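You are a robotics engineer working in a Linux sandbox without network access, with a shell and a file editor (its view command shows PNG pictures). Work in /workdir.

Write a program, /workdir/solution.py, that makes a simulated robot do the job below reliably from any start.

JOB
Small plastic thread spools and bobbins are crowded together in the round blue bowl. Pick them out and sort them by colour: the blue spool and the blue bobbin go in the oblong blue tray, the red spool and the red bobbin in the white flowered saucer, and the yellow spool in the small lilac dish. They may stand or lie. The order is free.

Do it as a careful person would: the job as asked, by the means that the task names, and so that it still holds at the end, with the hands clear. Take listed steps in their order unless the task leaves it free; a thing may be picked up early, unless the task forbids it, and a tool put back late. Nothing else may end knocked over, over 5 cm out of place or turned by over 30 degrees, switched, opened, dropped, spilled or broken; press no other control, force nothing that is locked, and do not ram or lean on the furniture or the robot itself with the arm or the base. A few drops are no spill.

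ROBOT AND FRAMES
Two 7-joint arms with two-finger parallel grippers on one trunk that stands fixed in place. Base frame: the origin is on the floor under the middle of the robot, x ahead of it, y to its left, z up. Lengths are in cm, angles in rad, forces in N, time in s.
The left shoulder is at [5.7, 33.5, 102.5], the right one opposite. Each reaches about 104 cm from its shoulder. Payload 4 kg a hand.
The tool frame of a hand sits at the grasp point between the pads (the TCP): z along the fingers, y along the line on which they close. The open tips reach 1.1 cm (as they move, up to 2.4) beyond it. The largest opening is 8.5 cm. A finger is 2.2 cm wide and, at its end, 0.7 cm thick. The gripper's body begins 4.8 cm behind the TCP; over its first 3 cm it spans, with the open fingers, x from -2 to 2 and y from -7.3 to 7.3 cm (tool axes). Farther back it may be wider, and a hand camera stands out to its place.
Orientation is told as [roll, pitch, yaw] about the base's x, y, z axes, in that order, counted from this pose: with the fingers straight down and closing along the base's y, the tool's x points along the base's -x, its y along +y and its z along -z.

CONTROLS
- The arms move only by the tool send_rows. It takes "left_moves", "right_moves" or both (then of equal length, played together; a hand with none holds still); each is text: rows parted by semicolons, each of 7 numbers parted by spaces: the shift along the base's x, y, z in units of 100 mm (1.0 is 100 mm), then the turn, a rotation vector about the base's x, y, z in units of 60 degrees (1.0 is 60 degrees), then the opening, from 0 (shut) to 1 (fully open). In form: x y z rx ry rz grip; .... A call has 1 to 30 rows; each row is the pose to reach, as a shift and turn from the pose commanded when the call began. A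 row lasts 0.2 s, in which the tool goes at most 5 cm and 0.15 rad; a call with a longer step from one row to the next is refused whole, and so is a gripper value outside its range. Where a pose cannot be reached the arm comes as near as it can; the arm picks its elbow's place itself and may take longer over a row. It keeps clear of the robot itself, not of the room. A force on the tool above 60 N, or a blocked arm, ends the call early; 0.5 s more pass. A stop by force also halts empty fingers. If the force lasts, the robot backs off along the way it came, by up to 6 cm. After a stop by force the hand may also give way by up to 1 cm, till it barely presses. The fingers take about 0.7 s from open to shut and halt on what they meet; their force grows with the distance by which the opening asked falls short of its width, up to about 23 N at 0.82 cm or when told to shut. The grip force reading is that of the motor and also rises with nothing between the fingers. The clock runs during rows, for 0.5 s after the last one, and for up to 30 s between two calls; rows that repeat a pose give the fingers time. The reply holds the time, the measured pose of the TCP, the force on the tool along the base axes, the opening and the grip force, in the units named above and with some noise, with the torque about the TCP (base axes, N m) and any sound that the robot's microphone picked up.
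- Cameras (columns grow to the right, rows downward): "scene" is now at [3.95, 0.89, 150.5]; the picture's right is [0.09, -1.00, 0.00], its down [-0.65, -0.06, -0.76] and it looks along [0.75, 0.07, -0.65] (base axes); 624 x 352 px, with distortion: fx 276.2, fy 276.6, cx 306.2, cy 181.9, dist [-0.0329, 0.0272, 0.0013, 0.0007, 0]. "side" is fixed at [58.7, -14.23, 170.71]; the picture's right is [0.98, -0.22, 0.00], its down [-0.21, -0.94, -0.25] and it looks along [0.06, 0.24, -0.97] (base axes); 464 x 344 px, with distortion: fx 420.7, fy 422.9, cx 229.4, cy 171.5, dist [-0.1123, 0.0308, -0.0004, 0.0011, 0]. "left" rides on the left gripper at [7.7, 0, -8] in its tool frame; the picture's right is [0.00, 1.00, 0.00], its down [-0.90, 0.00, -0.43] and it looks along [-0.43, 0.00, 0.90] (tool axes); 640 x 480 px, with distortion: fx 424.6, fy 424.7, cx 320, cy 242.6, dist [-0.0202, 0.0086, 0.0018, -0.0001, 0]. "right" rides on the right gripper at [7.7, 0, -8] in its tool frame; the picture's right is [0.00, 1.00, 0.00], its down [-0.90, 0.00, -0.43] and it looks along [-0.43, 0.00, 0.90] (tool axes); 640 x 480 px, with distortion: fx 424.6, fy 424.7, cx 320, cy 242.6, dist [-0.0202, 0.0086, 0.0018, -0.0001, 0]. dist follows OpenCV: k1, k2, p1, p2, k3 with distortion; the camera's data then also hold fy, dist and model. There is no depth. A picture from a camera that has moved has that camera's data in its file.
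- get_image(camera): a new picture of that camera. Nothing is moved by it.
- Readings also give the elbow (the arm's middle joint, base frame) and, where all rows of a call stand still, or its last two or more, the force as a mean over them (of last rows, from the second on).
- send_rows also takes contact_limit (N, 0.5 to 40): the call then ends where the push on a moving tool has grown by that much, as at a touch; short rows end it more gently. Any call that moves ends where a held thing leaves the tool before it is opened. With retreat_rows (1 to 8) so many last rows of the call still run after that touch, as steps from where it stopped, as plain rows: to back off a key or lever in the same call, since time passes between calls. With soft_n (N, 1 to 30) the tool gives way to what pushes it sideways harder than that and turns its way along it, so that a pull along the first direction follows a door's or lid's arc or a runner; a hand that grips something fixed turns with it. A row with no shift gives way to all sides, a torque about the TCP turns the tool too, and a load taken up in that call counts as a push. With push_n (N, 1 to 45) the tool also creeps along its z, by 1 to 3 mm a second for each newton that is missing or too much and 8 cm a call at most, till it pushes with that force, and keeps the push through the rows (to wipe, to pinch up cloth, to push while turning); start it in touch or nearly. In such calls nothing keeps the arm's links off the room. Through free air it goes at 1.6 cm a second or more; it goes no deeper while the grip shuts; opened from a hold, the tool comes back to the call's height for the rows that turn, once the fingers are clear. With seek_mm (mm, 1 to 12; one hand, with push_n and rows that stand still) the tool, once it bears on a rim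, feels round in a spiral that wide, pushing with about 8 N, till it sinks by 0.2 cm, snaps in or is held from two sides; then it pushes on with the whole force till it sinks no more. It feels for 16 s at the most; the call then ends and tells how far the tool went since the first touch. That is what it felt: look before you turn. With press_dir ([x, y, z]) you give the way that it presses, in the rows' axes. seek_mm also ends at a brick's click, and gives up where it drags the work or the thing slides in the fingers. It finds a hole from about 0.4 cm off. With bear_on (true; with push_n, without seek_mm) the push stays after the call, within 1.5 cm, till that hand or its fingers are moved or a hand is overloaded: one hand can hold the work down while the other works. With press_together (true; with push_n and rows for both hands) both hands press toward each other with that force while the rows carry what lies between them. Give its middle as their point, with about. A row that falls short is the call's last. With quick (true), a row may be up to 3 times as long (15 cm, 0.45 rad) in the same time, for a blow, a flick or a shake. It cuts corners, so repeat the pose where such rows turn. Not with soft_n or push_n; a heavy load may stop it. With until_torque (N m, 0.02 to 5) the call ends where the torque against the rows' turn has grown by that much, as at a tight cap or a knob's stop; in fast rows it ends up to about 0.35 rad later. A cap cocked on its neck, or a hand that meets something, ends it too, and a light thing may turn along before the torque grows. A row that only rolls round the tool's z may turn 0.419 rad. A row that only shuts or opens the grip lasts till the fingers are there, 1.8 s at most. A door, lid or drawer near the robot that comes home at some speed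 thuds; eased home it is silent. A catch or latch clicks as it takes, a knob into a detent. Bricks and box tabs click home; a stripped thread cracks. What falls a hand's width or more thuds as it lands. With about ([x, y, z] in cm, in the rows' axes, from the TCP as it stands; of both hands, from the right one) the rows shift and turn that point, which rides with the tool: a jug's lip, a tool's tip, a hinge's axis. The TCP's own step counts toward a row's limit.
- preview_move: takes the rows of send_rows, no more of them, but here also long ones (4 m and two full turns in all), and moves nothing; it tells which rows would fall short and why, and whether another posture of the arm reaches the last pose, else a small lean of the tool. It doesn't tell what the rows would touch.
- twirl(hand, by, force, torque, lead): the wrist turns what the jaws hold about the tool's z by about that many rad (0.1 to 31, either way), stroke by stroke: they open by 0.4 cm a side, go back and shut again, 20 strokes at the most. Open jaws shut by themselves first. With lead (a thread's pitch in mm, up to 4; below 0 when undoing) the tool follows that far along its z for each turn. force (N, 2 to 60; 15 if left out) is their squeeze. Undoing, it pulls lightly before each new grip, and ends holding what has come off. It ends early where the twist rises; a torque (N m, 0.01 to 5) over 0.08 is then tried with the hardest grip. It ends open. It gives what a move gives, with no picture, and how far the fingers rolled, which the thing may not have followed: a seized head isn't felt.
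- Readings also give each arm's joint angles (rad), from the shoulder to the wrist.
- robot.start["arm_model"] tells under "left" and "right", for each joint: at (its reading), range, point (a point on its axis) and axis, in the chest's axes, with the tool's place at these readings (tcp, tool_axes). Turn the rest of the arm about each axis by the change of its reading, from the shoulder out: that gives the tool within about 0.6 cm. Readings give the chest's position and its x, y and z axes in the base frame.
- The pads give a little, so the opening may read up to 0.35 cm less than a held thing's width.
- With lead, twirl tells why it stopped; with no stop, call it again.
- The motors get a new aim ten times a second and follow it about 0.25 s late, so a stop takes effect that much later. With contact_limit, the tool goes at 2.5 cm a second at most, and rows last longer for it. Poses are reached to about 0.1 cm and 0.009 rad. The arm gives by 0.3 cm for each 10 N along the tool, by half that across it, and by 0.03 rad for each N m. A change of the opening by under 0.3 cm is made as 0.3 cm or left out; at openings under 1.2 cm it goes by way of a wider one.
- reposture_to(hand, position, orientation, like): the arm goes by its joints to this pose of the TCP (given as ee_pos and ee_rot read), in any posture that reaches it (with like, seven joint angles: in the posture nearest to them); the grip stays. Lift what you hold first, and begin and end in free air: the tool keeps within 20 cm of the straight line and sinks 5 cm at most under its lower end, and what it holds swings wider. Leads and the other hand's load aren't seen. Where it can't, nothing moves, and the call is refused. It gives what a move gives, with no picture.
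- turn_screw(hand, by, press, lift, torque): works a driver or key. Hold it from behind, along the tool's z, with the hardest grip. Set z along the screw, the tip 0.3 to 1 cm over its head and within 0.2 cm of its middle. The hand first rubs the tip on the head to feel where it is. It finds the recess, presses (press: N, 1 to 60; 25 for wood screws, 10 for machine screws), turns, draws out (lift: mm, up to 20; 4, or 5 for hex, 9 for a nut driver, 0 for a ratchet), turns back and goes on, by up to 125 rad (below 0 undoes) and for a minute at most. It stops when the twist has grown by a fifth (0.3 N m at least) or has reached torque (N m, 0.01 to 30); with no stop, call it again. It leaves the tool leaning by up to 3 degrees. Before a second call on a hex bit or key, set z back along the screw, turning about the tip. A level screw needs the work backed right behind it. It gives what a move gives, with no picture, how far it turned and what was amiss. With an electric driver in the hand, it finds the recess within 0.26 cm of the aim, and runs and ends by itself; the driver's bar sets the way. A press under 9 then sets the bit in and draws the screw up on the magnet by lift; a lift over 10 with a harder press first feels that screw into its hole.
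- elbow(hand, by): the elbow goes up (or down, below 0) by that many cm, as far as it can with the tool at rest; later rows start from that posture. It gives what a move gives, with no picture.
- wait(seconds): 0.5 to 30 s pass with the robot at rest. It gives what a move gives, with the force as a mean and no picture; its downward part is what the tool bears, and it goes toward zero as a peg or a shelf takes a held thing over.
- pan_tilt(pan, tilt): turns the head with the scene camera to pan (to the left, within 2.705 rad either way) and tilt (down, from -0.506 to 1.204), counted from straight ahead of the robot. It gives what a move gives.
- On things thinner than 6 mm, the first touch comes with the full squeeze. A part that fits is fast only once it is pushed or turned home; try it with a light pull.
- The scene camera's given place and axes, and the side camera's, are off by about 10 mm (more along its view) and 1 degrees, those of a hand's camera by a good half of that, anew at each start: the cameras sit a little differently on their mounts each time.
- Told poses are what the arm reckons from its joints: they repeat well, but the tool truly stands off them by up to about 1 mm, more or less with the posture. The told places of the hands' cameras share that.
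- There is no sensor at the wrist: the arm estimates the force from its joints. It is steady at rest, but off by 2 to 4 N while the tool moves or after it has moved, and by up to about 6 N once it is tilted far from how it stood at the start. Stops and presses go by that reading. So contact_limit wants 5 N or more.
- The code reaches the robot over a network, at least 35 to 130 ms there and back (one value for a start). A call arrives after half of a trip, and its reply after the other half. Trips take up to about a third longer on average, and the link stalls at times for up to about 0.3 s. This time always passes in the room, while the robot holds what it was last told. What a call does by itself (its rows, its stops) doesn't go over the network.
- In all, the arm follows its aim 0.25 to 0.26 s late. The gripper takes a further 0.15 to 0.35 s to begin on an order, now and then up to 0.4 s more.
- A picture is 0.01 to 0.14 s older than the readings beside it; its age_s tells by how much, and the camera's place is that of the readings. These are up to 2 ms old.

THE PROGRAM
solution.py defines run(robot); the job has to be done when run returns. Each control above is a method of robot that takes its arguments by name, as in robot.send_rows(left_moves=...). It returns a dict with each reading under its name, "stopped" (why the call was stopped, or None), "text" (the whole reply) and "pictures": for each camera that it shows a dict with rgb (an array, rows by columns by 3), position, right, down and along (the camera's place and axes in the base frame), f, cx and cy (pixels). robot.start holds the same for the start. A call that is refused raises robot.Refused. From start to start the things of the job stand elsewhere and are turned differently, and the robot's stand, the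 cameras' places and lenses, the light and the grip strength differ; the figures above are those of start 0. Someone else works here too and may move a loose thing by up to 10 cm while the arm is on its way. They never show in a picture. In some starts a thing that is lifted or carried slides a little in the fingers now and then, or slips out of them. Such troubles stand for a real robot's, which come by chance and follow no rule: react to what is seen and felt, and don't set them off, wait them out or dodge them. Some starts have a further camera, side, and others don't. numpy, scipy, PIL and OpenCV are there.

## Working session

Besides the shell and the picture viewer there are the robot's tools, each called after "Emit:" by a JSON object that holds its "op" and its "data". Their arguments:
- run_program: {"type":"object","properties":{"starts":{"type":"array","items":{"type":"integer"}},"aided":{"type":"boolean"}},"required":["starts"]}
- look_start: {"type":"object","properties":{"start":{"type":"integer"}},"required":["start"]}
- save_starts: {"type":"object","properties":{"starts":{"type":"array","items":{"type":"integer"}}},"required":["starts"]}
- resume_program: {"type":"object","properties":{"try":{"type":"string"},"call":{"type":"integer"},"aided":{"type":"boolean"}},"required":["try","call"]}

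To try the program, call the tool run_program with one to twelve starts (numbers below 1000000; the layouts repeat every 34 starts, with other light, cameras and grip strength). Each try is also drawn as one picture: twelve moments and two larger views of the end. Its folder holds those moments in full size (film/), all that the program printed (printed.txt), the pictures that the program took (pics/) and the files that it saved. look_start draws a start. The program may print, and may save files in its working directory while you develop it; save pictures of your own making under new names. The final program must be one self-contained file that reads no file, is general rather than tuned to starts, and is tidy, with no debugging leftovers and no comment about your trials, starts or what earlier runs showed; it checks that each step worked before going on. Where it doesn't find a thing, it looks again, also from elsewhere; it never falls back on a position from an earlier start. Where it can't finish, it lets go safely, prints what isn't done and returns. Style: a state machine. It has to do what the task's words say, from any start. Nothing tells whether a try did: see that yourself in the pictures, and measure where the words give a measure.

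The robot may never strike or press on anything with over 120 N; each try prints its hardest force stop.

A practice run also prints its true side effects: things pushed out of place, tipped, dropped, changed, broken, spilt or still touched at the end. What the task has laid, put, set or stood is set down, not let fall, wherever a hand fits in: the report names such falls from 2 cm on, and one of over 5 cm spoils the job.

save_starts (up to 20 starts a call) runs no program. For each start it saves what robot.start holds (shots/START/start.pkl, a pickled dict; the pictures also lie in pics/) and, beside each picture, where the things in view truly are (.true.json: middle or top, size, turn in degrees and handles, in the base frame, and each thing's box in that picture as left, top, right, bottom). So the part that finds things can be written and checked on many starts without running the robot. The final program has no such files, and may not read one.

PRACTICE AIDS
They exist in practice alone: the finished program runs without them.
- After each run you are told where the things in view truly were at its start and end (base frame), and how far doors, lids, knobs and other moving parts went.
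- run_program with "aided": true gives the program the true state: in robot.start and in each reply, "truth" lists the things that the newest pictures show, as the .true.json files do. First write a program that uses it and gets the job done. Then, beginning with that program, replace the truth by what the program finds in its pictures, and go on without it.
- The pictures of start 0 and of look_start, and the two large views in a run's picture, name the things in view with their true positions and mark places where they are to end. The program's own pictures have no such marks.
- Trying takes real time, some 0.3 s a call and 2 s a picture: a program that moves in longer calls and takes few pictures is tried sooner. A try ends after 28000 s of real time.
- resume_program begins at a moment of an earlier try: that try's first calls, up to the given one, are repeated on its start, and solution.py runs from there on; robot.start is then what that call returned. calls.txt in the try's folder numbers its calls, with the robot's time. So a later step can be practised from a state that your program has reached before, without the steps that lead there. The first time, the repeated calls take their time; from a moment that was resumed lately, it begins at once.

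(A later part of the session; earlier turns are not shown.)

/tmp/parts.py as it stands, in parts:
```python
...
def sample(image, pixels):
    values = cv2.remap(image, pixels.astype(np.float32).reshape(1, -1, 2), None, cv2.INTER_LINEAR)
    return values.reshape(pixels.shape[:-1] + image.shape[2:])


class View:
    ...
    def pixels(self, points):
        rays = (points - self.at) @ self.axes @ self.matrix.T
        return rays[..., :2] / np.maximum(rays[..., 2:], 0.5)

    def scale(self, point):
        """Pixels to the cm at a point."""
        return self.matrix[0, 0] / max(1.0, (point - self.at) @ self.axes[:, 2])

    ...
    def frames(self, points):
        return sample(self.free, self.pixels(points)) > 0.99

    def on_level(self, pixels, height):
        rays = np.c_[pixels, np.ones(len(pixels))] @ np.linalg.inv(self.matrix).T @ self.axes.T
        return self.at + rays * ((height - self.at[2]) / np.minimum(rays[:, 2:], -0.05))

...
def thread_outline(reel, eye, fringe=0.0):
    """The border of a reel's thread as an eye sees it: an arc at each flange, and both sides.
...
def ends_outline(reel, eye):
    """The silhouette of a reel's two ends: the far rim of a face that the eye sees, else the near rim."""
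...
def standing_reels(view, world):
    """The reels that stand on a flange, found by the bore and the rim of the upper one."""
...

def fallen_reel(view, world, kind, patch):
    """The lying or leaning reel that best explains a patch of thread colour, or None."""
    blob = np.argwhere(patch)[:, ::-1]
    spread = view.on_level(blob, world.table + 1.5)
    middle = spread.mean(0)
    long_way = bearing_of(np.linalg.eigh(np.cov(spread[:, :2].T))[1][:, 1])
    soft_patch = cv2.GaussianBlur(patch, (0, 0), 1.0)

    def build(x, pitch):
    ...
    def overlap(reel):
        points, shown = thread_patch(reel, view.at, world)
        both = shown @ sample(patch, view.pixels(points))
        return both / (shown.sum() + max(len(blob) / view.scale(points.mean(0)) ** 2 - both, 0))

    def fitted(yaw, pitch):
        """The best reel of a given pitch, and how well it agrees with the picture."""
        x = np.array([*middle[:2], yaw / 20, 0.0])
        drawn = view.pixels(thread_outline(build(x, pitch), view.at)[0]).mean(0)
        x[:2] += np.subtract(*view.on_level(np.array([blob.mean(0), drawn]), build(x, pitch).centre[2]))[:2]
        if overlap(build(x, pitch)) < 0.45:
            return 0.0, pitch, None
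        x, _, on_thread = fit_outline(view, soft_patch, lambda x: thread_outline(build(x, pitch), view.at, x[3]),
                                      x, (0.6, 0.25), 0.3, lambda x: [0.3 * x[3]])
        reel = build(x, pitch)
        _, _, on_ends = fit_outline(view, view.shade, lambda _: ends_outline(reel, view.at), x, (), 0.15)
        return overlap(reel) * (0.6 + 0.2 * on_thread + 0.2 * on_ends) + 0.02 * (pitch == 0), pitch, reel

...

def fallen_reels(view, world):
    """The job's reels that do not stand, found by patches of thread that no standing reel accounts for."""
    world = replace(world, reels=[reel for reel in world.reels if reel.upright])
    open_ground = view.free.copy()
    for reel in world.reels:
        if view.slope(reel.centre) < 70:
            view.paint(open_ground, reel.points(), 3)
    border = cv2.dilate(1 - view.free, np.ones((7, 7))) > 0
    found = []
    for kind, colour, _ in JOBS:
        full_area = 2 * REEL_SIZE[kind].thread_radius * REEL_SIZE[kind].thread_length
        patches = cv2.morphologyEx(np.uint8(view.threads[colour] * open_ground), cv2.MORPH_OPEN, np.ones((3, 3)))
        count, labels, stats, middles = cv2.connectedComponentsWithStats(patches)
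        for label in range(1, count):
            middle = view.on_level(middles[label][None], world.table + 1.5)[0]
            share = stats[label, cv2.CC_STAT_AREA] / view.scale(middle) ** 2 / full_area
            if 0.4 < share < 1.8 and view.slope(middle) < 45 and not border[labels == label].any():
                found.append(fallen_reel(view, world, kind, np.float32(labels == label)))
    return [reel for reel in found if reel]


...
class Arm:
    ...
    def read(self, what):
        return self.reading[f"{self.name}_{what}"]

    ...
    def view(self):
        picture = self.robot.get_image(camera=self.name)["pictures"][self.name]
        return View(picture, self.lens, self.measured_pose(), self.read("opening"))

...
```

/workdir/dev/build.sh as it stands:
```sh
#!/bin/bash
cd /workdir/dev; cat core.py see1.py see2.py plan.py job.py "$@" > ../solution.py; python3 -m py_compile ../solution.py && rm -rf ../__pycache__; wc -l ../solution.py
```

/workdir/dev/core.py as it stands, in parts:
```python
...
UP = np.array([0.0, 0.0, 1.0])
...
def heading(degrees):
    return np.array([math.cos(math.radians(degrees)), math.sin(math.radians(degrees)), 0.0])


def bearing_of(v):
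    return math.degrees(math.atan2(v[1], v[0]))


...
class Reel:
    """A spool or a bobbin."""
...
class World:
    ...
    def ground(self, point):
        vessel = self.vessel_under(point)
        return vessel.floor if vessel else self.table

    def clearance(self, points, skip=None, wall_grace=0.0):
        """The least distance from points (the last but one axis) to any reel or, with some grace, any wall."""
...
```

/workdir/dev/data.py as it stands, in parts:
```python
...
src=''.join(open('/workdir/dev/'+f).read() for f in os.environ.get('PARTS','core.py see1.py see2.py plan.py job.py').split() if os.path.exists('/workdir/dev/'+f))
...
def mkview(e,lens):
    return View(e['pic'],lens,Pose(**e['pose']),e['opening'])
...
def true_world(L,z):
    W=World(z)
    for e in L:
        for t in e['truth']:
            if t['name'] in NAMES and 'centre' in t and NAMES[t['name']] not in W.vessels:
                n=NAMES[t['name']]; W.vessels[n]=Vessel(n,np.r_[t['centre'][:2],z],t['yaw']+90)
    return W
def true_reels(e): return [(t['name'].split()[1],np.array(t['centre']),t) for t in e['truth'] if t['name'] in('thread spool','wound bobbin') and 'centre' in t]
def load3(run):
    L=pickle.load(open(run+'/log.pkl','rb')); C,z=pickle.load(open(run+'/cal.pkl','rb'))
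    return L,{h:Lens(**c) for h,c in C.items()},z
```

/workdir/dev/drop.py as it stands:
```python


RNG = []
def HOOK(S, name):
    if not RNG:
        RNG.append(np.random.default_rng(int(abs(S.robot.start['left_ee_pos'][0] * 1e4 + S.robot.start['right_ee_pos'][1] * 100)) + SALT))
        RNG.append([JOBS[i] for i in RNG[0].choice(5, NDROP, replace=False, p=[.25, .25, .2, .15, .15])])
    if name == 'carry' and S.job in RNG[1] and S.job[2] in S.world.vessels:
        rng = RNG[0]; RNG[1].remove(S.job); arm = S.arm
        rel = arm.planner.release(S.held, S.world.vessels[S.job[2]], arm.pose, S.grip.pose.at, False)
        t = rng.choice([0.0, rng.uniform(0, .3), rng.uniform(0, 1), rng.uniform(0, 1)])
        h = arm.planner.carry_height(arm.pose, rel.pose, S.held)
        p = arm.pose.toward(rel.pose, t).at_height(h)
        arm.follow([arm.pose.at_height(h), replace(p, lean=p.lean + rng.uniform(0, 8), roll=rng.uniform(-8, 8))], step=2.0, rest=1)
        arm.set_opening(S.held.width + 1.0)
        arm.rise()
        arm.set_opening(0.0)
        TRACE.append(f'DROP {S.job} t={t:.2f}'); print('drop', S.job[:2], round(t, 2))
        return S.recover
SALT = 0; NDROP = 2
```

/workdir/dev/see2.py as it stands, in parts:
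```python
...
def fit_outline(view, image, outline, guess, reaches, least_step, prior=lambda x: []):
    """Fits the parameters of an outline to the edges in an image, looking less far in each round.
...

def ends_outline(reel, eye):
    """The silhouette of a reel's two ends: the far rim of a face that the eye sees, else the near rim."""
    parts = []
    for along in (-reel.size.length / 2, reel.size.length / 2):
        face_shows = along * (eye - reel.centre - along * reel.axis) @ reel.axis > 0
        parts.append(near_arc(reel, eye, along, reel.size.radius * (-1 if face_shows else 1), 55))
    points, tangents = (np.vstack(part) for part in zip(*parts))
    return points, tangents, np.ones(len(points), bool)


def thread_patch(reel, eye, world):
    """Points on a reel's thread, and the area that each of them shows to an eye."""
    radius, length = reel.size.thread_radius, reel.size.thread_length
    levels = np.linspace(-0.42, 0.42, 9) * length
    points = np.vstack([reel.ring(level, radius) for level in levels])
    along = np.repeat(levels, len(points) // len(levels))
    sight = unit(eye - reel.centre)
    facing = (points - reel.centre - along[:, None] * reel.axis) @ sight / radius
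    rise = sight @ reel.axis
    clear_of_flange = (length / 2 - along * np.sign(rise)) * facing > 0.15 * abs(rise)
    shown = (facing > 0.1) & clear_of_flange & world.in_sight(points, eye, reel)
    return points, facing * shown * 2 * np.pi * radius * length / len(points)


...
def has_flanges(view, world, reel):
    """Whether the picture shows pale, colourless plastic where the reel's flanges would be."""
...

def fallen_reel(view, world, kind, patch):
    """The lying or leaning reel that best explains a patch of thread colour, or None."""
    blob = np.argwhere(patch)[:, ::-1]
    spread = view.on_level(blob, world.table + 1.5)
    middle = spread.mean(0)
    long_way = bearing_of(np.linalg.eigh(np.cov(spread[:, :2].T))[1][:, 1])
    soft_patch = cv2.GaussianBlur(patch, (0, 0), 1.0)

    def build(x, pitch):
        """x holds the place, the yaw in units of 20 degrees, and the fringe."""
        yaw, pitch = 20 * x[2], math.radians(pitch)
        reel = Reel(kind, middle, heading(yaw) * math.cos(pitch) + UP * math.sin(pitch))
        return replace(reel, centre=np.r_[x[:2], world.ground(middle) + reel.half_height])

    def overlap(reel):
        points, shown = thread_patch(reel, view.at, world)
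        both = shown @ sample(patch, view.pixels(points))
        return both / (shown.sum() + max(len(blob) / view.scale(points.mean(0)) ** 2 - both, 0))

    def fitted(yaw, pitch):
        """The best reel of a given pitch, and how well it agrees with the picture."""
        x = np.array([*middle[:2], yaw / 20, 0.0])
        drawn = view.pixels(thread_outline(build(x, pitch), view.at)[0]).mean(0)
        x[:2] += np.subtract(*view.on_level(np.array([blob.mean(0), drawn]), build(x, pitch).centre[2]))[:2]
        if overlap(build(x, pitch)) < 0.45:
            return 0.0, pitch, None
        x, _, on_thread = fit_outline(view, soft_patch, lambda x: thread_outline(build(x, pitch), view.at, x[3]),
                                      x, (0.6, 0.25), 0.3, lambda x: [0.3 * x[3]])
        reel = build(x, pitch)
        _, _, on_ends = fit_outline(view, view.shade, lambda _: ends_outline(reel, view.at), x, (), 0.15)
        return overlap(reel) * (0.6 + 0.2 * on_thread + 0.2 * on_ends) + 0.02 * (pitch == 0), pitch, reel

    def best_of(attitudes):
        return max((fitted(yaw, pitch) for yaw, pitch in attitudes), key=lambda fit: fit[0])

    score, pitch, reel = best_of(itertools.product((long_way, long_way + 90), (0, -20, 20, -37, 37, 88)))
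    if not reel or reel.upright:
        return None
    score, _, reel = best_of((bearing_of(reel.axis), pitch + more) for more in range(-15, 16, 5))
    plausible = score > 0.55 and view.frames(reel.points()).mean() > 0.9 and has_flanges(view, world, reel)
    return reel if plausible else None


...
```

```bash
cd /workdir; cat > /tmp/prof.py <<'E'
exec(open('/workdir/dev/data.py').read())
s=src[src.index('def fallen_reel('):src.index('def fallen_reels')].replace("        return overlap(reel) *","        print('   ',round(yaw),pitch,'ov %.2f thr %.2f end %.2f fr %.2f'%(overlap(reel),on_thread,on_ends,x[3]))\n        return overlap(reel) *")
exec(s)
ims=[]
for a in sys.argv[1:]:
    run,i=a.split(':'); L,lens,z=load3('/workdir/runs/'+run); e=L[int(i)]; v=mkview(e,lens[e['hand']]); W=true_world(L,z)
    W.reels=standing_reels(v,W); print(a); F=fallen_reels(v,W)
    k,c,t=[x for x in true_reels(e) if 12<x[2]['tilt']<168][0]
    im=np.clip(v.rgb,0,255).astype(np.uint8); s=v.scale(c); p=v.pixels(c[None])[0]; z_=400/(9*s)
    M=np.array([[z_,0,200-z_*p[0]],[0,z_,200-z_*p[1]]]); im=cv2.warpAffine(im,M,(400,400))
    for f in F:
        for q in v.pixels(np.vstack([thread_outline(f,v.at)[0],ends_outline(f,v.at)[0]])): cv2.circle(im,tuple(int(a) for a in M@np.r_[q,1]),2,(0,255,0),-1)
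    ims.append(im)
cv2.imwrite('/tmp/v/m.png',np.hstack(ims)[...,::-1])
E
grep -h '] 90 .*, -\?10) ' /tmp/a.txt /tmp/b.txt | awk '{print $1,$2}' | tr '\n' ' '; python3 /tmp/prof.py 011_start32:14 011_start29:18 011_start25:14 011_start32:31
```

```text
start24 40 start29 22 start23 36 start23 58 start25 14 start28 18 start28 23 start28 38 start28 47 start29 35 start31 19 start32 33 start32 34 start32 56 start32 57 start32 57 start32 58 start32 70 011_start32:14
    58 0 ov 0.86 thr 0.63 end 0.50 fr 0.02
    58 -20 ov 0.91 thr 0.53 end 0.39 fr -0.04
    58 20 ov 0.89 thr 0.70 end 0.06 fr -0.03
    58 -37 ov 0.83 thr 0.53 end 0.11 fr -0.08
    58 37 ov 0.88 thr 0.73 end 0.11 fr -0.04
    148 -20 ov 0.48 thr 0.00 end 0.06 fr 0.00
    148 20 ov 0.46 thr 0.00 end 0.00 fr 0.00
    148 -37 ov 0.48 thr 0.47 end 0.00 fr 0.71
    148 37 ov 0.46 thr 0.47 end 0.00 fr 0.72
    57 -15 ov 0.87 thr 0.57 end 0.17 fr -0.03
    57 -10 ov 0.84 thr 0.57 end 0.11 fr -0.01
    57 -5 ov 0.86 thr 0.57 end 0.56 fr 0.00
    57 0 ov 0.88 thr 0.63 end 0.50 fr 0.02
    57 5 ov 0.87 thr 0.63 end 0.44 fr 0.01
    57 10 ov 0.83 thr 0.70 end 0.11 fr -0.02
    57 15 ov 0.85 thr 0.70 end 0.17 fr -0.02
011_start29:18
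    -168 0 ov 0.71 thr 0.43 end 0.28 fr 0.08
    -168 -20 ov 0.67 thr 0.53 end 0.17 fr 0.00
    -168 20 ov 0.73 thr 0.40 end 0.17 fr 0.06
    -168 -37 ov 0.74 thr 0.67 end 0.00 fr -0.01
    -168 37 ov 0.74 thr 0.37 end 0.06 fr -0.06
    -78 0 ov 0.53 thr 0.17 end 0.28 fr 0.38
    -78 -20 ov 0.67 thr 0.33 end 0.28 fr 0.39
    -78 20 ov 0.50 thr 0.40 end 0.17 fr 0.28
    -78 -37 ov 0.66 thr 0.47 end 0.28 fr 0.30
    -78 37 ov 0.58 thr 0.43 end 0.17 fr 0.34
    -165 -15 ov 0.67 thr 0.50 end 0.67 fr 0.04
    -165 -10 ov 0.65 thr 0.50 end 0.56 fr 0.05
    -165 -5 ov 0.67 thr 0.50 end 0.33 fr 0.06
    -165 0 ov 0.70 thr 0.47 end 0.28 fr 0.09
    -165 5 ov 0.72 thr 0.43 end 0.28 fr 0.09
    -165 10 ov 0.69 thr 0.47 end 0.00 fr 0.04
    -165 15 ov 0.69 thr 0.40 end 0.00 fr -0.02
011_start25:14
    115 0 ov 0.90 thr 1.00 end 0.44 fr -0.06
    115 -20 ov 0.86 thr 0.93 end 0.28 fr -0.10
    115 20 ov 0.87 thr 0.93 end 0.22 fr -0.11
    115 -37 ov 0.73 thr 0.77 end 0.17 fr -0.14
    115 37 ov 0.75 thr 0.77 end 0.22 fr -0.13
    115 -15 ov 0.89 thr 0.93 end 0.33 fr -0.09
    115 -10 ov 0.90 thr 0.93 end 0.44 fr -0.08
    115 -5 ov 0.91 thr 0.97 end 0.44 fr -0.07
    115 0 ov 0.90 thr 1.00 end 0.44 fr -0.06
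    115 5 ov 0.91 thr 0.93 end 0.44 fr -0.07
    115 10 ov 0.91 thr 0.93 end 0.72 fr -0.08
    115 15 ov 0.89 thr 0.93 end 0.33 fr -0.10
011_start32:31
    -158 0 ov 0.80 thr 1.00 end 0.75 fr 0.03
    -158 -20 ov 0.72 thr 0.63 end 0.50 fr -0.02
    -158 20 ov 0.80 thr 0.93 end 0.56 fr -0.02
    -158 -37 ov 0.56 thr 0.27 end 0.09 fr 0.37
    -158 37 ov 0.67 thr 0.41 end 0.70 fr 0.10
    -159 -15 ov 0.75 thr 0.77 end 0.09 fr -0.02
    -159 -10 ov 0.78 thr 1.00 end 0.00 fr -0.00
    -159 -5 ov 0.79 thr 1.00 end 0.09 fr 0.01
    -159 0 ov 0.80 thr 1.00 end 0.75 fr 0.03
    -159 5 ov 0.82 thr 0.96 end 0.55 fr 0.01
    -159 10 ov 0.82 thr 0.93 end 0.82 fr -0.00
    -159 15 ov 0.82 thr 0.93 end 0.56 fr -0.01
    161 0 ov 0.91 thr 1.00 end 0.83 fr -0.01
    161 -20 ov 0.92 thr 0.93 end 0.00 fr -0.04
    161 20 ov 0.83 thr 0.70 end 0.28 fr -0.05
    161 -37 ov 0.83 thr 0.60 end 0.11 fr -0.06
    161 37 ov 0.66 thr 0.73 end 0.28 fr -0.07
    251 -37 ov 0.51 thr 0.33 end 0.00 fr 0.20
    162 -15 ov 0.94 thr 0.93 end 0.56 fr -0.04
    162 -10 ov 0.94 thr 0.93 end 0.44 fr -0.03
    162 -5 ov 0.93 thr 1.00 end 0.44 fr -0.02
    162 0 ov 0.91 thr 1.00 end 0.83 fr -0.01
    162 5 ov 0.89 thr 1.00 end 0.56 fr -0.02
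    162 10 ov 0.88 thr 1.00 end 0.39 fr -0.03
    162 15 ov 0.85 thr 0.77 end 0.28 fr -0.04
```

View /tmp/v/m.png

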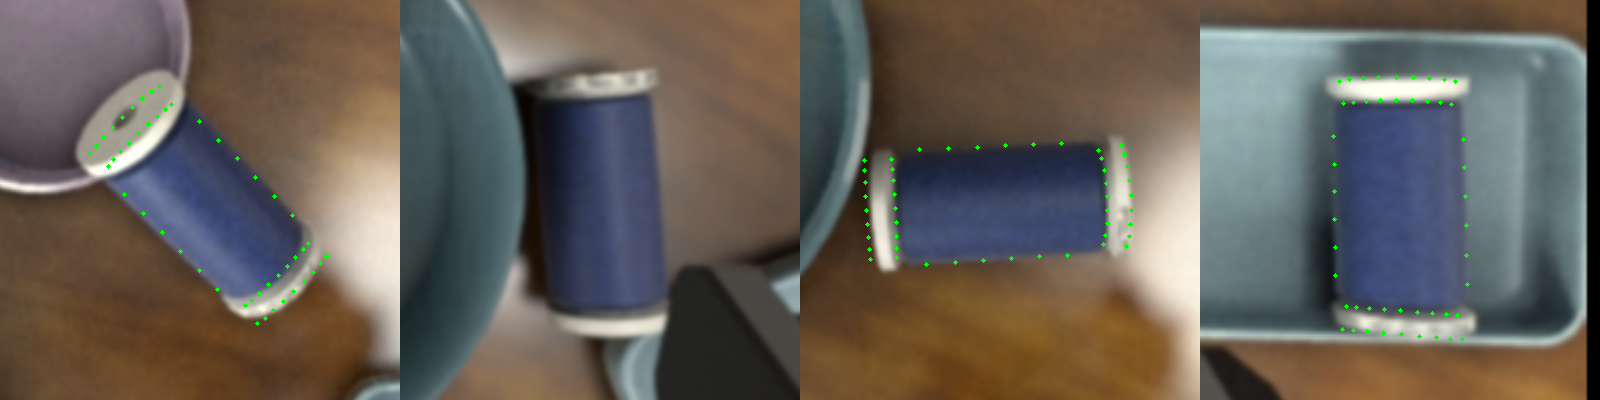

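```bash
cd /workdir/dev; python3 - <<'E'
def sub(f,a,b):
    s=open(f).read(); assert s.count(a)==1,(f,a,s.count(a)); open(f,'w').write(s.replace(a,b))
def cut(f,a,b,new):
    s=open(f).read(); i=s.index(a); j=s.index(b,i); open(f,'w').write(s[:i]+new+s[j:])
cut('see2.py','def ends_outline','def thread_patch(','')
cut('see2.py','def fallen_reel(','def fallen_reels','''def fallen_reel(view, world, kind, patch):
    """The lying or leaning reel that best explains a patch of thread colour, or None."""
    blob = np.argwhere(patch)[:, ::-1]
    spread = view.on_level(blob, world.table + 1.5)
    middle = spread.mean(0)
    long_way = bearing_of(np.linalg.eigh(np.cov(spread[:, :2].T))[1][:, 1])
    soft_patch = cv2.GaussianBlur(patch, (0, 0), 1.0)

    def overlap(reel):
        points, shown = thread_patch(reel, view.at, world)
        both = shown @ sample(patch, view.pixels(points))
        return both / (shown.sum() + max(len(blob) / view.scale(points.mean(0)) ** 2 - both, 0))

    best, found = 0.55, None
    for turn, pitch in itertools.product((0, 90), np.radians((0, -17, 17, -33, 33, -48, 48, 88))):
        def build(x):
            """x holds the place, the yaw in units of 20 degrees, and the fringe."""
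            reel = Reel(kind, middle, heading(20 * x[2]) * math.cos(pitch) + UP * math.sin(pitch))
            return replace(reel, centre=np.r_[x[:2], world.ground(middle) + reel.half_height])

        x = np.array([*middle[:2], (long_way + turn) / 20, 0.0])
        drawn = view.pixels(thread_outline(build(x), view.at)[0]).mean(0)
        x[:2] += np.subtract(*view.on_level(np.array([blob.mean(0), drawn]), build(x).centre[2]))[:2]
        if overlap(build(x)) < 0.45:
            continue
        x, _, on_edge = fit_outline(view, soft_patch, lambda x: thread_outline(build(x), view.at, x[3]),
                                    x, (0.6, 0.3, 0.2), 0.3, lambda x: [0.3 * x[3]])
        reel = build(x)
        at_rest = pitch == 0 or reel.upright or world.clearance(reel.points()) < 0.8
        score = overlap(reel) * (0.7 + 0.3 * on_edge) + 0.03 * (pitch == 0)
        if at_rest and score > best:
            best, found = score, reel
    plausible = found and not found.upright and view.frames(found.points()).mean() > 0.9
    return found if plausible and has_flanges(view, world, found) else None


''')
E
cat > /tmp/pe.sh <<'E'
cat /tmp/a.txt /tmp/b.txt | python3 -c "
import sys,re,collections
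C=collections.Counter(); T=[]
for l in sys.stdin:
    m=re.match(r'\S+ \d+ (\w+) \[.*?\] (\d+) .*, (-?\d+)\) ([\d.]+)',l)
    if m: C[(abs(90-int(m[2])),abs(int(m[3])))]+=1; T.append(float(m[4]))
print(sorted(C.items()),max(T),sum(T)/len(T))"
E
cd /workdir; (python3 /tmp/tf1.py runs/010_* | sed -e 's/array//' > /tmp/a.txt &  python3 /tmp/tf1.py runs/011_* | sed -e 's/array//' > /tmp/b.txt; wait); grep -h -e 'None' -e Counter /tmp/a.txt /tmp/b.txt; bash /tmp/pe.sh; dev/build.sh devlog.py drop.py
```

```text
start29 39 spool [73.   3.1 76.6] 90 164.0 slope 9 -> None 0.0 <<<<
start29 40 spool [ 73.1 -11.6  76.6] 90 63.0 slope 27 -> None 0.8 <<<<
Counter({'good': 75, 'bad': 14, 'miss': 2})
Counter({'good': 102, 'bad': 6})
[((0, 0), 151), ((4, 0), 5), ((13, 0), 3), ((13, 17), 1), ((14, 0), 1), ((14, 17), 1), ((15, 0), 8), ((15, 17), 6), ((16, 0), 6), ((16, 17), 7), ((31, 17), 1), ((31, 33), 3), ((49, 48), 3), ((49, 90), 1)] 1.8 0.8573604060913705
1466 ../solution.py
```

Emit:
{"op": "run_program", "data": {"starts": [23,24,25,29,32,33,34,35], "aided": true}}

```text
start 23: the program ran to its end; ended at 252 s after 132 calls; force stops 0; side effects: none; picture: runs/012_start23/film.png
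truly, at the start (base frame, cm): thread spool middle [74.4, -2.9, 78.1], turned -90.0 degrees; bobbin tray top [79.7, -21.3, 75.2], turned 45.0 degrees; thread spool middle [74.4, 2.5, 78.1], turned -90.0 degrees; pin saucer top [74.1, 19.6, 75.6], turned -74.0 degrees; thread spool middle [76.7, -0.2, 78.1], turned -90.0 degrees; lilac dish top [87.0, -5.2, 75.4], turned -90.0 degrees; wound bobbin middle [71.5, -1.8, 76.0], turned -90.0 degrees; wound bobbin middle [71.5, 1.4, 76.0], turned -90.0 degrees; bobbin tray middle [79.7, -21.3, 75.8], turned 45.0 degrees; button bowl middle [74.0, -0.2, 76.7], turned -90.0 degrees
truly, at the end (base frame, cm): thread spool middle [80.2, -22.2, 76.6], turned -111.0 degrees; bobbin tray top [79.7, -21.3, 75.2], turned 45.0 degrees; thread spool middle [74.2, 21.5, 78.4], turned -38.0 degrees; pin saucer top [74.1, 19.6, 75.6], turned -74.0 degrees; thread spool middle [87.1, -5.0, 78.1], turned -70.0 degrees; lilac dish top [87.0, -5.2, 75.4], turned -90.0 degrees; wound bobbin middle [77.4, -19.0, 76.0], turned -153.0 degrees; wound bobbin middle [72.9, 18.4, 76.2], turned 19.0 degrees; flowered saucer middle [74.1, 19.6, 76.4], turned -74.0 degrees
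drop ('spool', 'blue') 0.39
drop ('spool', 'yellow') 0.99
All five are sorted.

start 24: the program ran to its end; ended at 262 s after 143 calls; force stops 0; side effects: none; picture: runs/012_start24/film.png
truly, at the start (base frame, cm): thread spool middle [69.4, -2.9, 78.1], turned -90.0 degrees; bobbin tray top [78.4, -19.8, 75.2], turned -74.0 degrees; thread spool middle [69.4, 2.5, 78.1], turned -90.0 degrees; pin saucer top [69.5, 22.1, 75.6], turned 150.0 degrees; thread spool middle [71.7, -0.2, 78.1], turned -90.0 degrees; lilac dish top [81.3, -8.1, 75.4], turned 111.0 degrees; wound bobbin middle [66.5, -1.8, 76.0], turned -90.0 degrees; wound bobbin middle [66.5, 1.4, 76.0], turned -90.0 degrees; flowered saucer middle [69.5, 22.1, 76.4], turned 150.0 degrees; button bowl middle [69.0, -0.2, 76.7], turned -90.0 degrees; thread spool middle [82.5, 9.8, 77.7], turned -90.0 degrees; bobbin tray middle [78.4, -19.8, 75.8], turned -74.0 degrees; lilac dish middle [81.3, -8.1, 76.1], turned 111.0 degrees
truly, at the end (base frame, cm): thread spool middle [76.5, -21.5, 78.1], turned -134.0 degrees; bobbin tray top [78.5, -19.8, 75.2], turned -74.0 degrees; thread spool middle [69.8, 23.0, 77.0], turned -177.0 degrees; pin saucer top [69.5, 22.1, 75.6], turned 150.0 degrees; thread spool middle [81.5, -8.2, 78.1], turned -72.0 degrees; lilac dish top [81.3, -8.1, 75.4], turned 111.0 degrees; wound bobbin middle [81.4, -18.9, 76.0], turned -121.0 degrees; wound bobbin middle [67.5, 22.2, 76.6], turned 96.0 degrees; flowered saucer middle [69.5, 22.1, 76.4], turned 150.0 degrees
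drop ('spool', 'red') 0.01
drop ('bobbin', 'red') 0.19
All five are sorted.

start 25: the program ran to its end; ended at 299 s after 154 calls; force stops 0; side effects: none; picture: runs/012_start25/film.png
truly, at the start (base frame, cm): thread spool middle [64.4, -2.9, 78.1], turned -90.0 degrees; bobbin tray top [65.8, -26.0, 75.2], turned 21.0 degrees; thread spool middle [64.4, 2.5, 78.1], turned -90.0 degrees; pin saucer top [65.0, 19.9, 75.6], turned -16.0 degrees; thread spool middle [66.7, -0.2, 78.1], turned -90.0 degrees; lilac dish top [77.0, -5.2, 75.4], turned -90.0 degrees; wound bobbin middle [61.5, -1.8, 76.0], turned -90.0 degrees; wound bobbin middle [61.5, 1.4, 76.0], turned -90.0 degrees; flowered saucer middle [65.0, 19.9, 76.4], turned -16.0 degrees; button bowl middle [64.0, -0.2, 76.7], turned -90.0 degrees; thread spool middle [77.5, 9.8, 77.7], turned -90.0 degrees; bobbin tray middle [65.8, -26.0, 75.8], turned 21.0 degrees; lilac dish middle [77.0, -5.2, 76.1], turned -90.0 degrees
truly, at the end (base frame, cm): thread spool middle [66.1, -26.9, 76.6], turned 22.0 degrees; bobbin tray top [65.8, -26.0, 75.2], turned 21.0 degrees; thread spool middle [65.1, 21.7, 78.4], turned -34.0 degrees; pin saucer top [65.0, 19.9, 75.6], turned -16.0 degrees; thread spool middle [77.0, -5.4, 78.1], turned -69.0 degrees; lilac dish top [77.0, -5.2, 75.4], turned -90.0 degrees; wound bobbin middle [64.6, -23.2, 76.0], turned -177.0 degrees; wound bobbin middle [65.1, 17.9, 76.2], turned -66.0 degrees; bobbin tray middle [65.8, -26.0, 75.8], turned 21.0 degrees; flowered saucer middle [65.0, 19.9, 76.4], turned -16.0 degrees
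drop ('spool', 'blue') 0.16
drop ('bobbin', 'red') 0.0
All five are sorted.

start 29: the program ran to its end; ended at 361 s after 189 calls; force stops 0; side effects: none; picture: runs/012_start29/film.png
truly, at the start (base frame, cm): thread spool middle [74.4, 2.1, 78.1], turned -90.0 degrees; bobbin tray top [73.8, -11.0, 75.2], turned 139.0 degrees; thread spool middle [74.4, 7.5, 78.1], turned -90.0 degrees; pin saucer top [73.5, 32.6, 75.6], turned -159.0 degrees; thread spool middle [76.7, 4.8, 78.1], turned -90.0 degrees; lilac dish top [87.0, -0.2, 75.4], turned -90.0 degrees; wound bobbin middle [71.5, 3.2, 76.0], turned -90.0 degrees; wound bobbin middle [71.5, 6.4, 76.0], turned -90.0 degrees; flowered saucer middle [73.5, 32.6, 76.4], turned -159.0 degrees
truly, at the end (base frame, cm): thread spool middle [73.0, -12.5, 76.6], turned -45.0 degrees; bobbin tray top [73.6, -11.5, 75.2], turned 140.0 degrees; thread spool middle [72.5, 34.4, 77.0], turned -74.0 degrees; pin saucer top [73.4, 32.6, 75.6], turned -159.0 degrees; thread spool middle [87.0, -0.1, 78.1], turned -127.0 degrees; lilac dish top [87.0, -0.2, 75.4], turned -90.0 degrees; wound bobbin middle [75.7, -8.9, 76.0], turned -71.0 degrees; wound bobbin middle [73.4, 30.8, 76.2], turned -100.0 degrees; flowered saucer middle [73.4, 32.6, 76.4], turned -159.0 degrees
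drop ('spool', 'blue') 0.48
drop ('spool', 'red') 0.0
All five are sorted.

start 32: the program ran to its end; ended at 266 s after 145 calls; force stops 0; side effects: none; picture: runs/012_start32/film.png
truly, at the start (base frame, cm): thread spool middle [74.4, -7.9, 78.1], turned -90.0 degrees; bobbin tray top [79.3, -25.1, 75.2], turned 18.0 degrees; thread spool middle [74.4, -2.5, 78.1], turned -90.0 degrees; pin saucer top [77.5, 18.2, 75.6], turned -110.0 degrees; thread spool middle [76.7, -5.2, 78.1], turned -90.0 degrees; lilac dish top [87.0, -10.2, 75.4], turned -90.0 degrees; wound bobbin middle [71.5, -6.8, 76.0], turned -90.0 degrees; wound bobbin middle [71.5, -3.6, 76.0], turned -90.0 degrees; flowered saucer middle [77.5, 18.2, 76.4], turned -110.0 degrees; button bowl middle [74.0, -5.2, 76.7], turned -90.0 degrees; thread spool middle [87.5, 4.8, 77.7], turned -90.0 degrees
truly, at the end (base frame, cm): thread spool middle [79.8, -26.3, 76.6], turned -69.0 degrees; bobbin tray top [79.3, -25.1, 75.2], turned 18.0 degrees; thread spool middle [77.4, 20.0, 78.4], turned -40.0 degrees; pin saucer top [77.5, 18.2, 75.6], turned -110.0 degrees; thread spool middle [96.7, -0.3, 76.2], turned -144.0 degrees; lilac dish top [82.4, -10.4, 75.4], turned -86.0 degrees; wound bobbin middle [78.6, -23.0, 76.0], turned -169.0 degrees; wound bobbin middle [76.1, 16.5, 76.2], turned 33.0 degrees
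drop ('spool', 'blue') 0.85
drop ('spool', 'yellow') 0.41
Not done: the yellow spool is not in the dish.

start 33: the program ran to its end; ended at 339 s after 178 calls; force stops 0; side effects: none; picture: runs/012_start33/film.png
truly, at the start (base frame, cm): thread spool middle [69.4, -7.9, 78.1], turned -90.0 degrees; bobbin tray top [74.0, -21.8, 75.2], turned -116.0 degrees; thread spool middle [69.4, -2.5, 78.1], turned -90.0 degrees; pin saucer top [70.3, 20.6, 75.6], turned 138.0 degrees; thread spool middle [71.7, -5.2, 78.1], turned -90.0 degrees; lilac dish top [82.0, -10.2, 75.4], turned -90.0 degrees; wound bobbin middle [66.5, -6.8, 76.0], turned -90.0 degrees; wound bobbin middle [66.5, -3.6, 76.0], turned -90.0 degrees; flowered saucer middle [70.3, 20.6, 76.4], turned 138.0 degrees; button bowl middle [69.0, -5.2, 76.7], turned -90.0 degrees; bobbin tray middle [74.0, -21.8, 75.8], turned -116.0 degrees; thread spool middle [82.5, 4.8, 77.7], turned -90.0 degrees
truly, at the end (base frame, cm): thread spool middle [70.3, -8.2, 76.6], turned -62.0 degrees; bobbin tray top [74.0, -21.8, 75.2], turned -115.0 degrees; thread spool middle [70.4, 22.5, 78.4], turned -50.0 degrees; pin saucer top [70.3, 20.6, 75.6], turned 138.0 degrees; thread spool middle [81.9, -10.3, 78.1], turned -96.0 degrees; lilac dish top [82.0, -10.2, 75.4], turned -90.0 degrees; wound bobbin middle [74.4, -23.2, 76.0], turned 11.0 degrees; wound bobbin middle [70.2, 18.6, 76.2], turned 70.0 degrees; flowered saucer middle [70.3, 20.6, 76.4], turned 138.0 degrees; bobbin tray middle [74.0, -21.8, 75.8], turned -115.0 degrees
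drop ('spool', 'blue') 0.0
drop ('bobbin', 'blue') 0.0
Not done: the blue spool is not in the tray.

start 34: the program ran to its end; ended at 271 s after 149 calls; force stops 0; side effects: none; picture: runs/012_start34/film.png
truly, at the start (base frame, cm): thread spool middle [69.4, -2.9, 78.1], turned -90.0 degrees; bobbin tray top [77.0, -18.9, 75.2], turned -96.0 degrees; thread spool middle [69.4, 2.5, 78.1], turned -90.0 degrees; pin saucer top [68.1, 22.1, 75.6], turned -75.0 degrees; thread spool middle [71.7, -0.2, 78.1], turned -90.0 degrees; lilac dish top [82.0, -5.2, 75.4], turned -90.0 degrees; wound bobbin middle [66.5, -1.8, 76.0], turned -90.0 degrees; wound bobbin middle [66.5, 1.4, 76.0], turned -90.0 degrees; bobbin tray middle [77.0, -18.9, 75.8], turned -96.0 degrees; button bowl middle [69.0, -0.2, 76.7], turned -90.0 degrees; flowered saucer middle [68.1, 22.1, 76.4], turned -75.0 degrees
truly, at the end (base frame, cm): thread spool middle [75.8, -20.2, 78.1], turned -116.0 degrees; bobbin tray top [77.0, -18.9, 75.2], turned -96.0 degrees; thread spool middle [68.0, 23.9, 78.4], turned -31.0 degrees; pin saucer top [68.1, 22.1, 75.6], turned -75.0 degrees; thread spool middle [82.2, -5.4, 78.1], turned -78.0 degrees; lilac dish top [82.0, -5.2, 75.4], turned -90.0 degrees; wound bobbin middle [78.1, -19.1, 76.0], turned -90.0 degrees; wound bobbin middle [68.1, 20.2, 76.2], turned -110.0 degrees; flowered saucer middle [68.1, 22.1, 76.4], turned -75.0 degrees
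drop ('spool', 'blue') 0.02
drop ('bobbin', 'red') 0.0
All five are sorted.

start 35: the program ran to its end; ended at 14 s after 3 calls; force stops 0; side effects: none; picture: runs/012_start35/film.png
truly, at the start (base frame, cm): thread spool middle [64.4, -7.9, 78.1], turned -90.0 degrees; bobbin tray top [70.0, -23.8, 75.2], turned 16.0 degrees; thread spool middle [64.4, -2.5, 78.1], turned -90.0 degrees; pin saucer top [66.9, 19.6, 75.6], turned 110.0 degrees; thread spool middle [66.7, -5.2, 78.1], turned -90.0 degrees; lilac dish top [76.9, -12.4, 75.4], turned -176.0 degrees; wound bobbin middle [61.5, -6.8, 76.0], turned -90.0 degrees; wound bobbin middle [61.5, -3.6, 76.0], turned -90.0 degrees; flowered saucer middle [66.9, 19.6, 76.4], turned 110.0 degrees; button bowl middle [64.0, -5.2, 76.7], turned -90.0 degrees; bobbin tray middle [70.0, -23.8, 75.8], turned 16.0 degrees; thread spool middle [77.5, 4.8, 77.7], turned -90.0 degrees; lint roller middle [85.0, 32.0, 77.6], turned -87.0 degrees; lilac dish middle [76.9, -12.4, 76.1], turned -176.0 degrees
truly, at the end (base frame, cm): thread spool middle [64.4, -7.9, 78.1], turned -90.0 degrees; bobbin tray top [70.0, -23.8, 75.2], turned 16.0 degrees; thread spool middle [64.4, -2.5, 78.1], turned -90.0 degrees; pin saucer top [66.9, 19.6, 75.6], turned 110.0 degrees; thread spool middle [66.7, -5.2, 78.1], turned -90.0 degrees; lilac dish top [76.9, -12.4, 75.4], turned -176.0 degrees; wound bobbin middle [61.5, -6.8, 76.0], turned -90.0 degrees; wound bobbin middle [61.5, -3.6, 76.0], turned -90.0 degrees; bobbin tray middle [70.0, -23.8, 75.8], turned 16.0 degrees; flowered saucer middle [66.9, 19.6, 76.4], turned 110.0 degrees
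The robot refused a call: it found no way there; nothing moved
Not done: the blue spool is not in the tray; the red spool is not in the saucer; the yellow spool is not in the dish; the red bobbin is not in the saucer; the blue bobbin is not in the tray.
```

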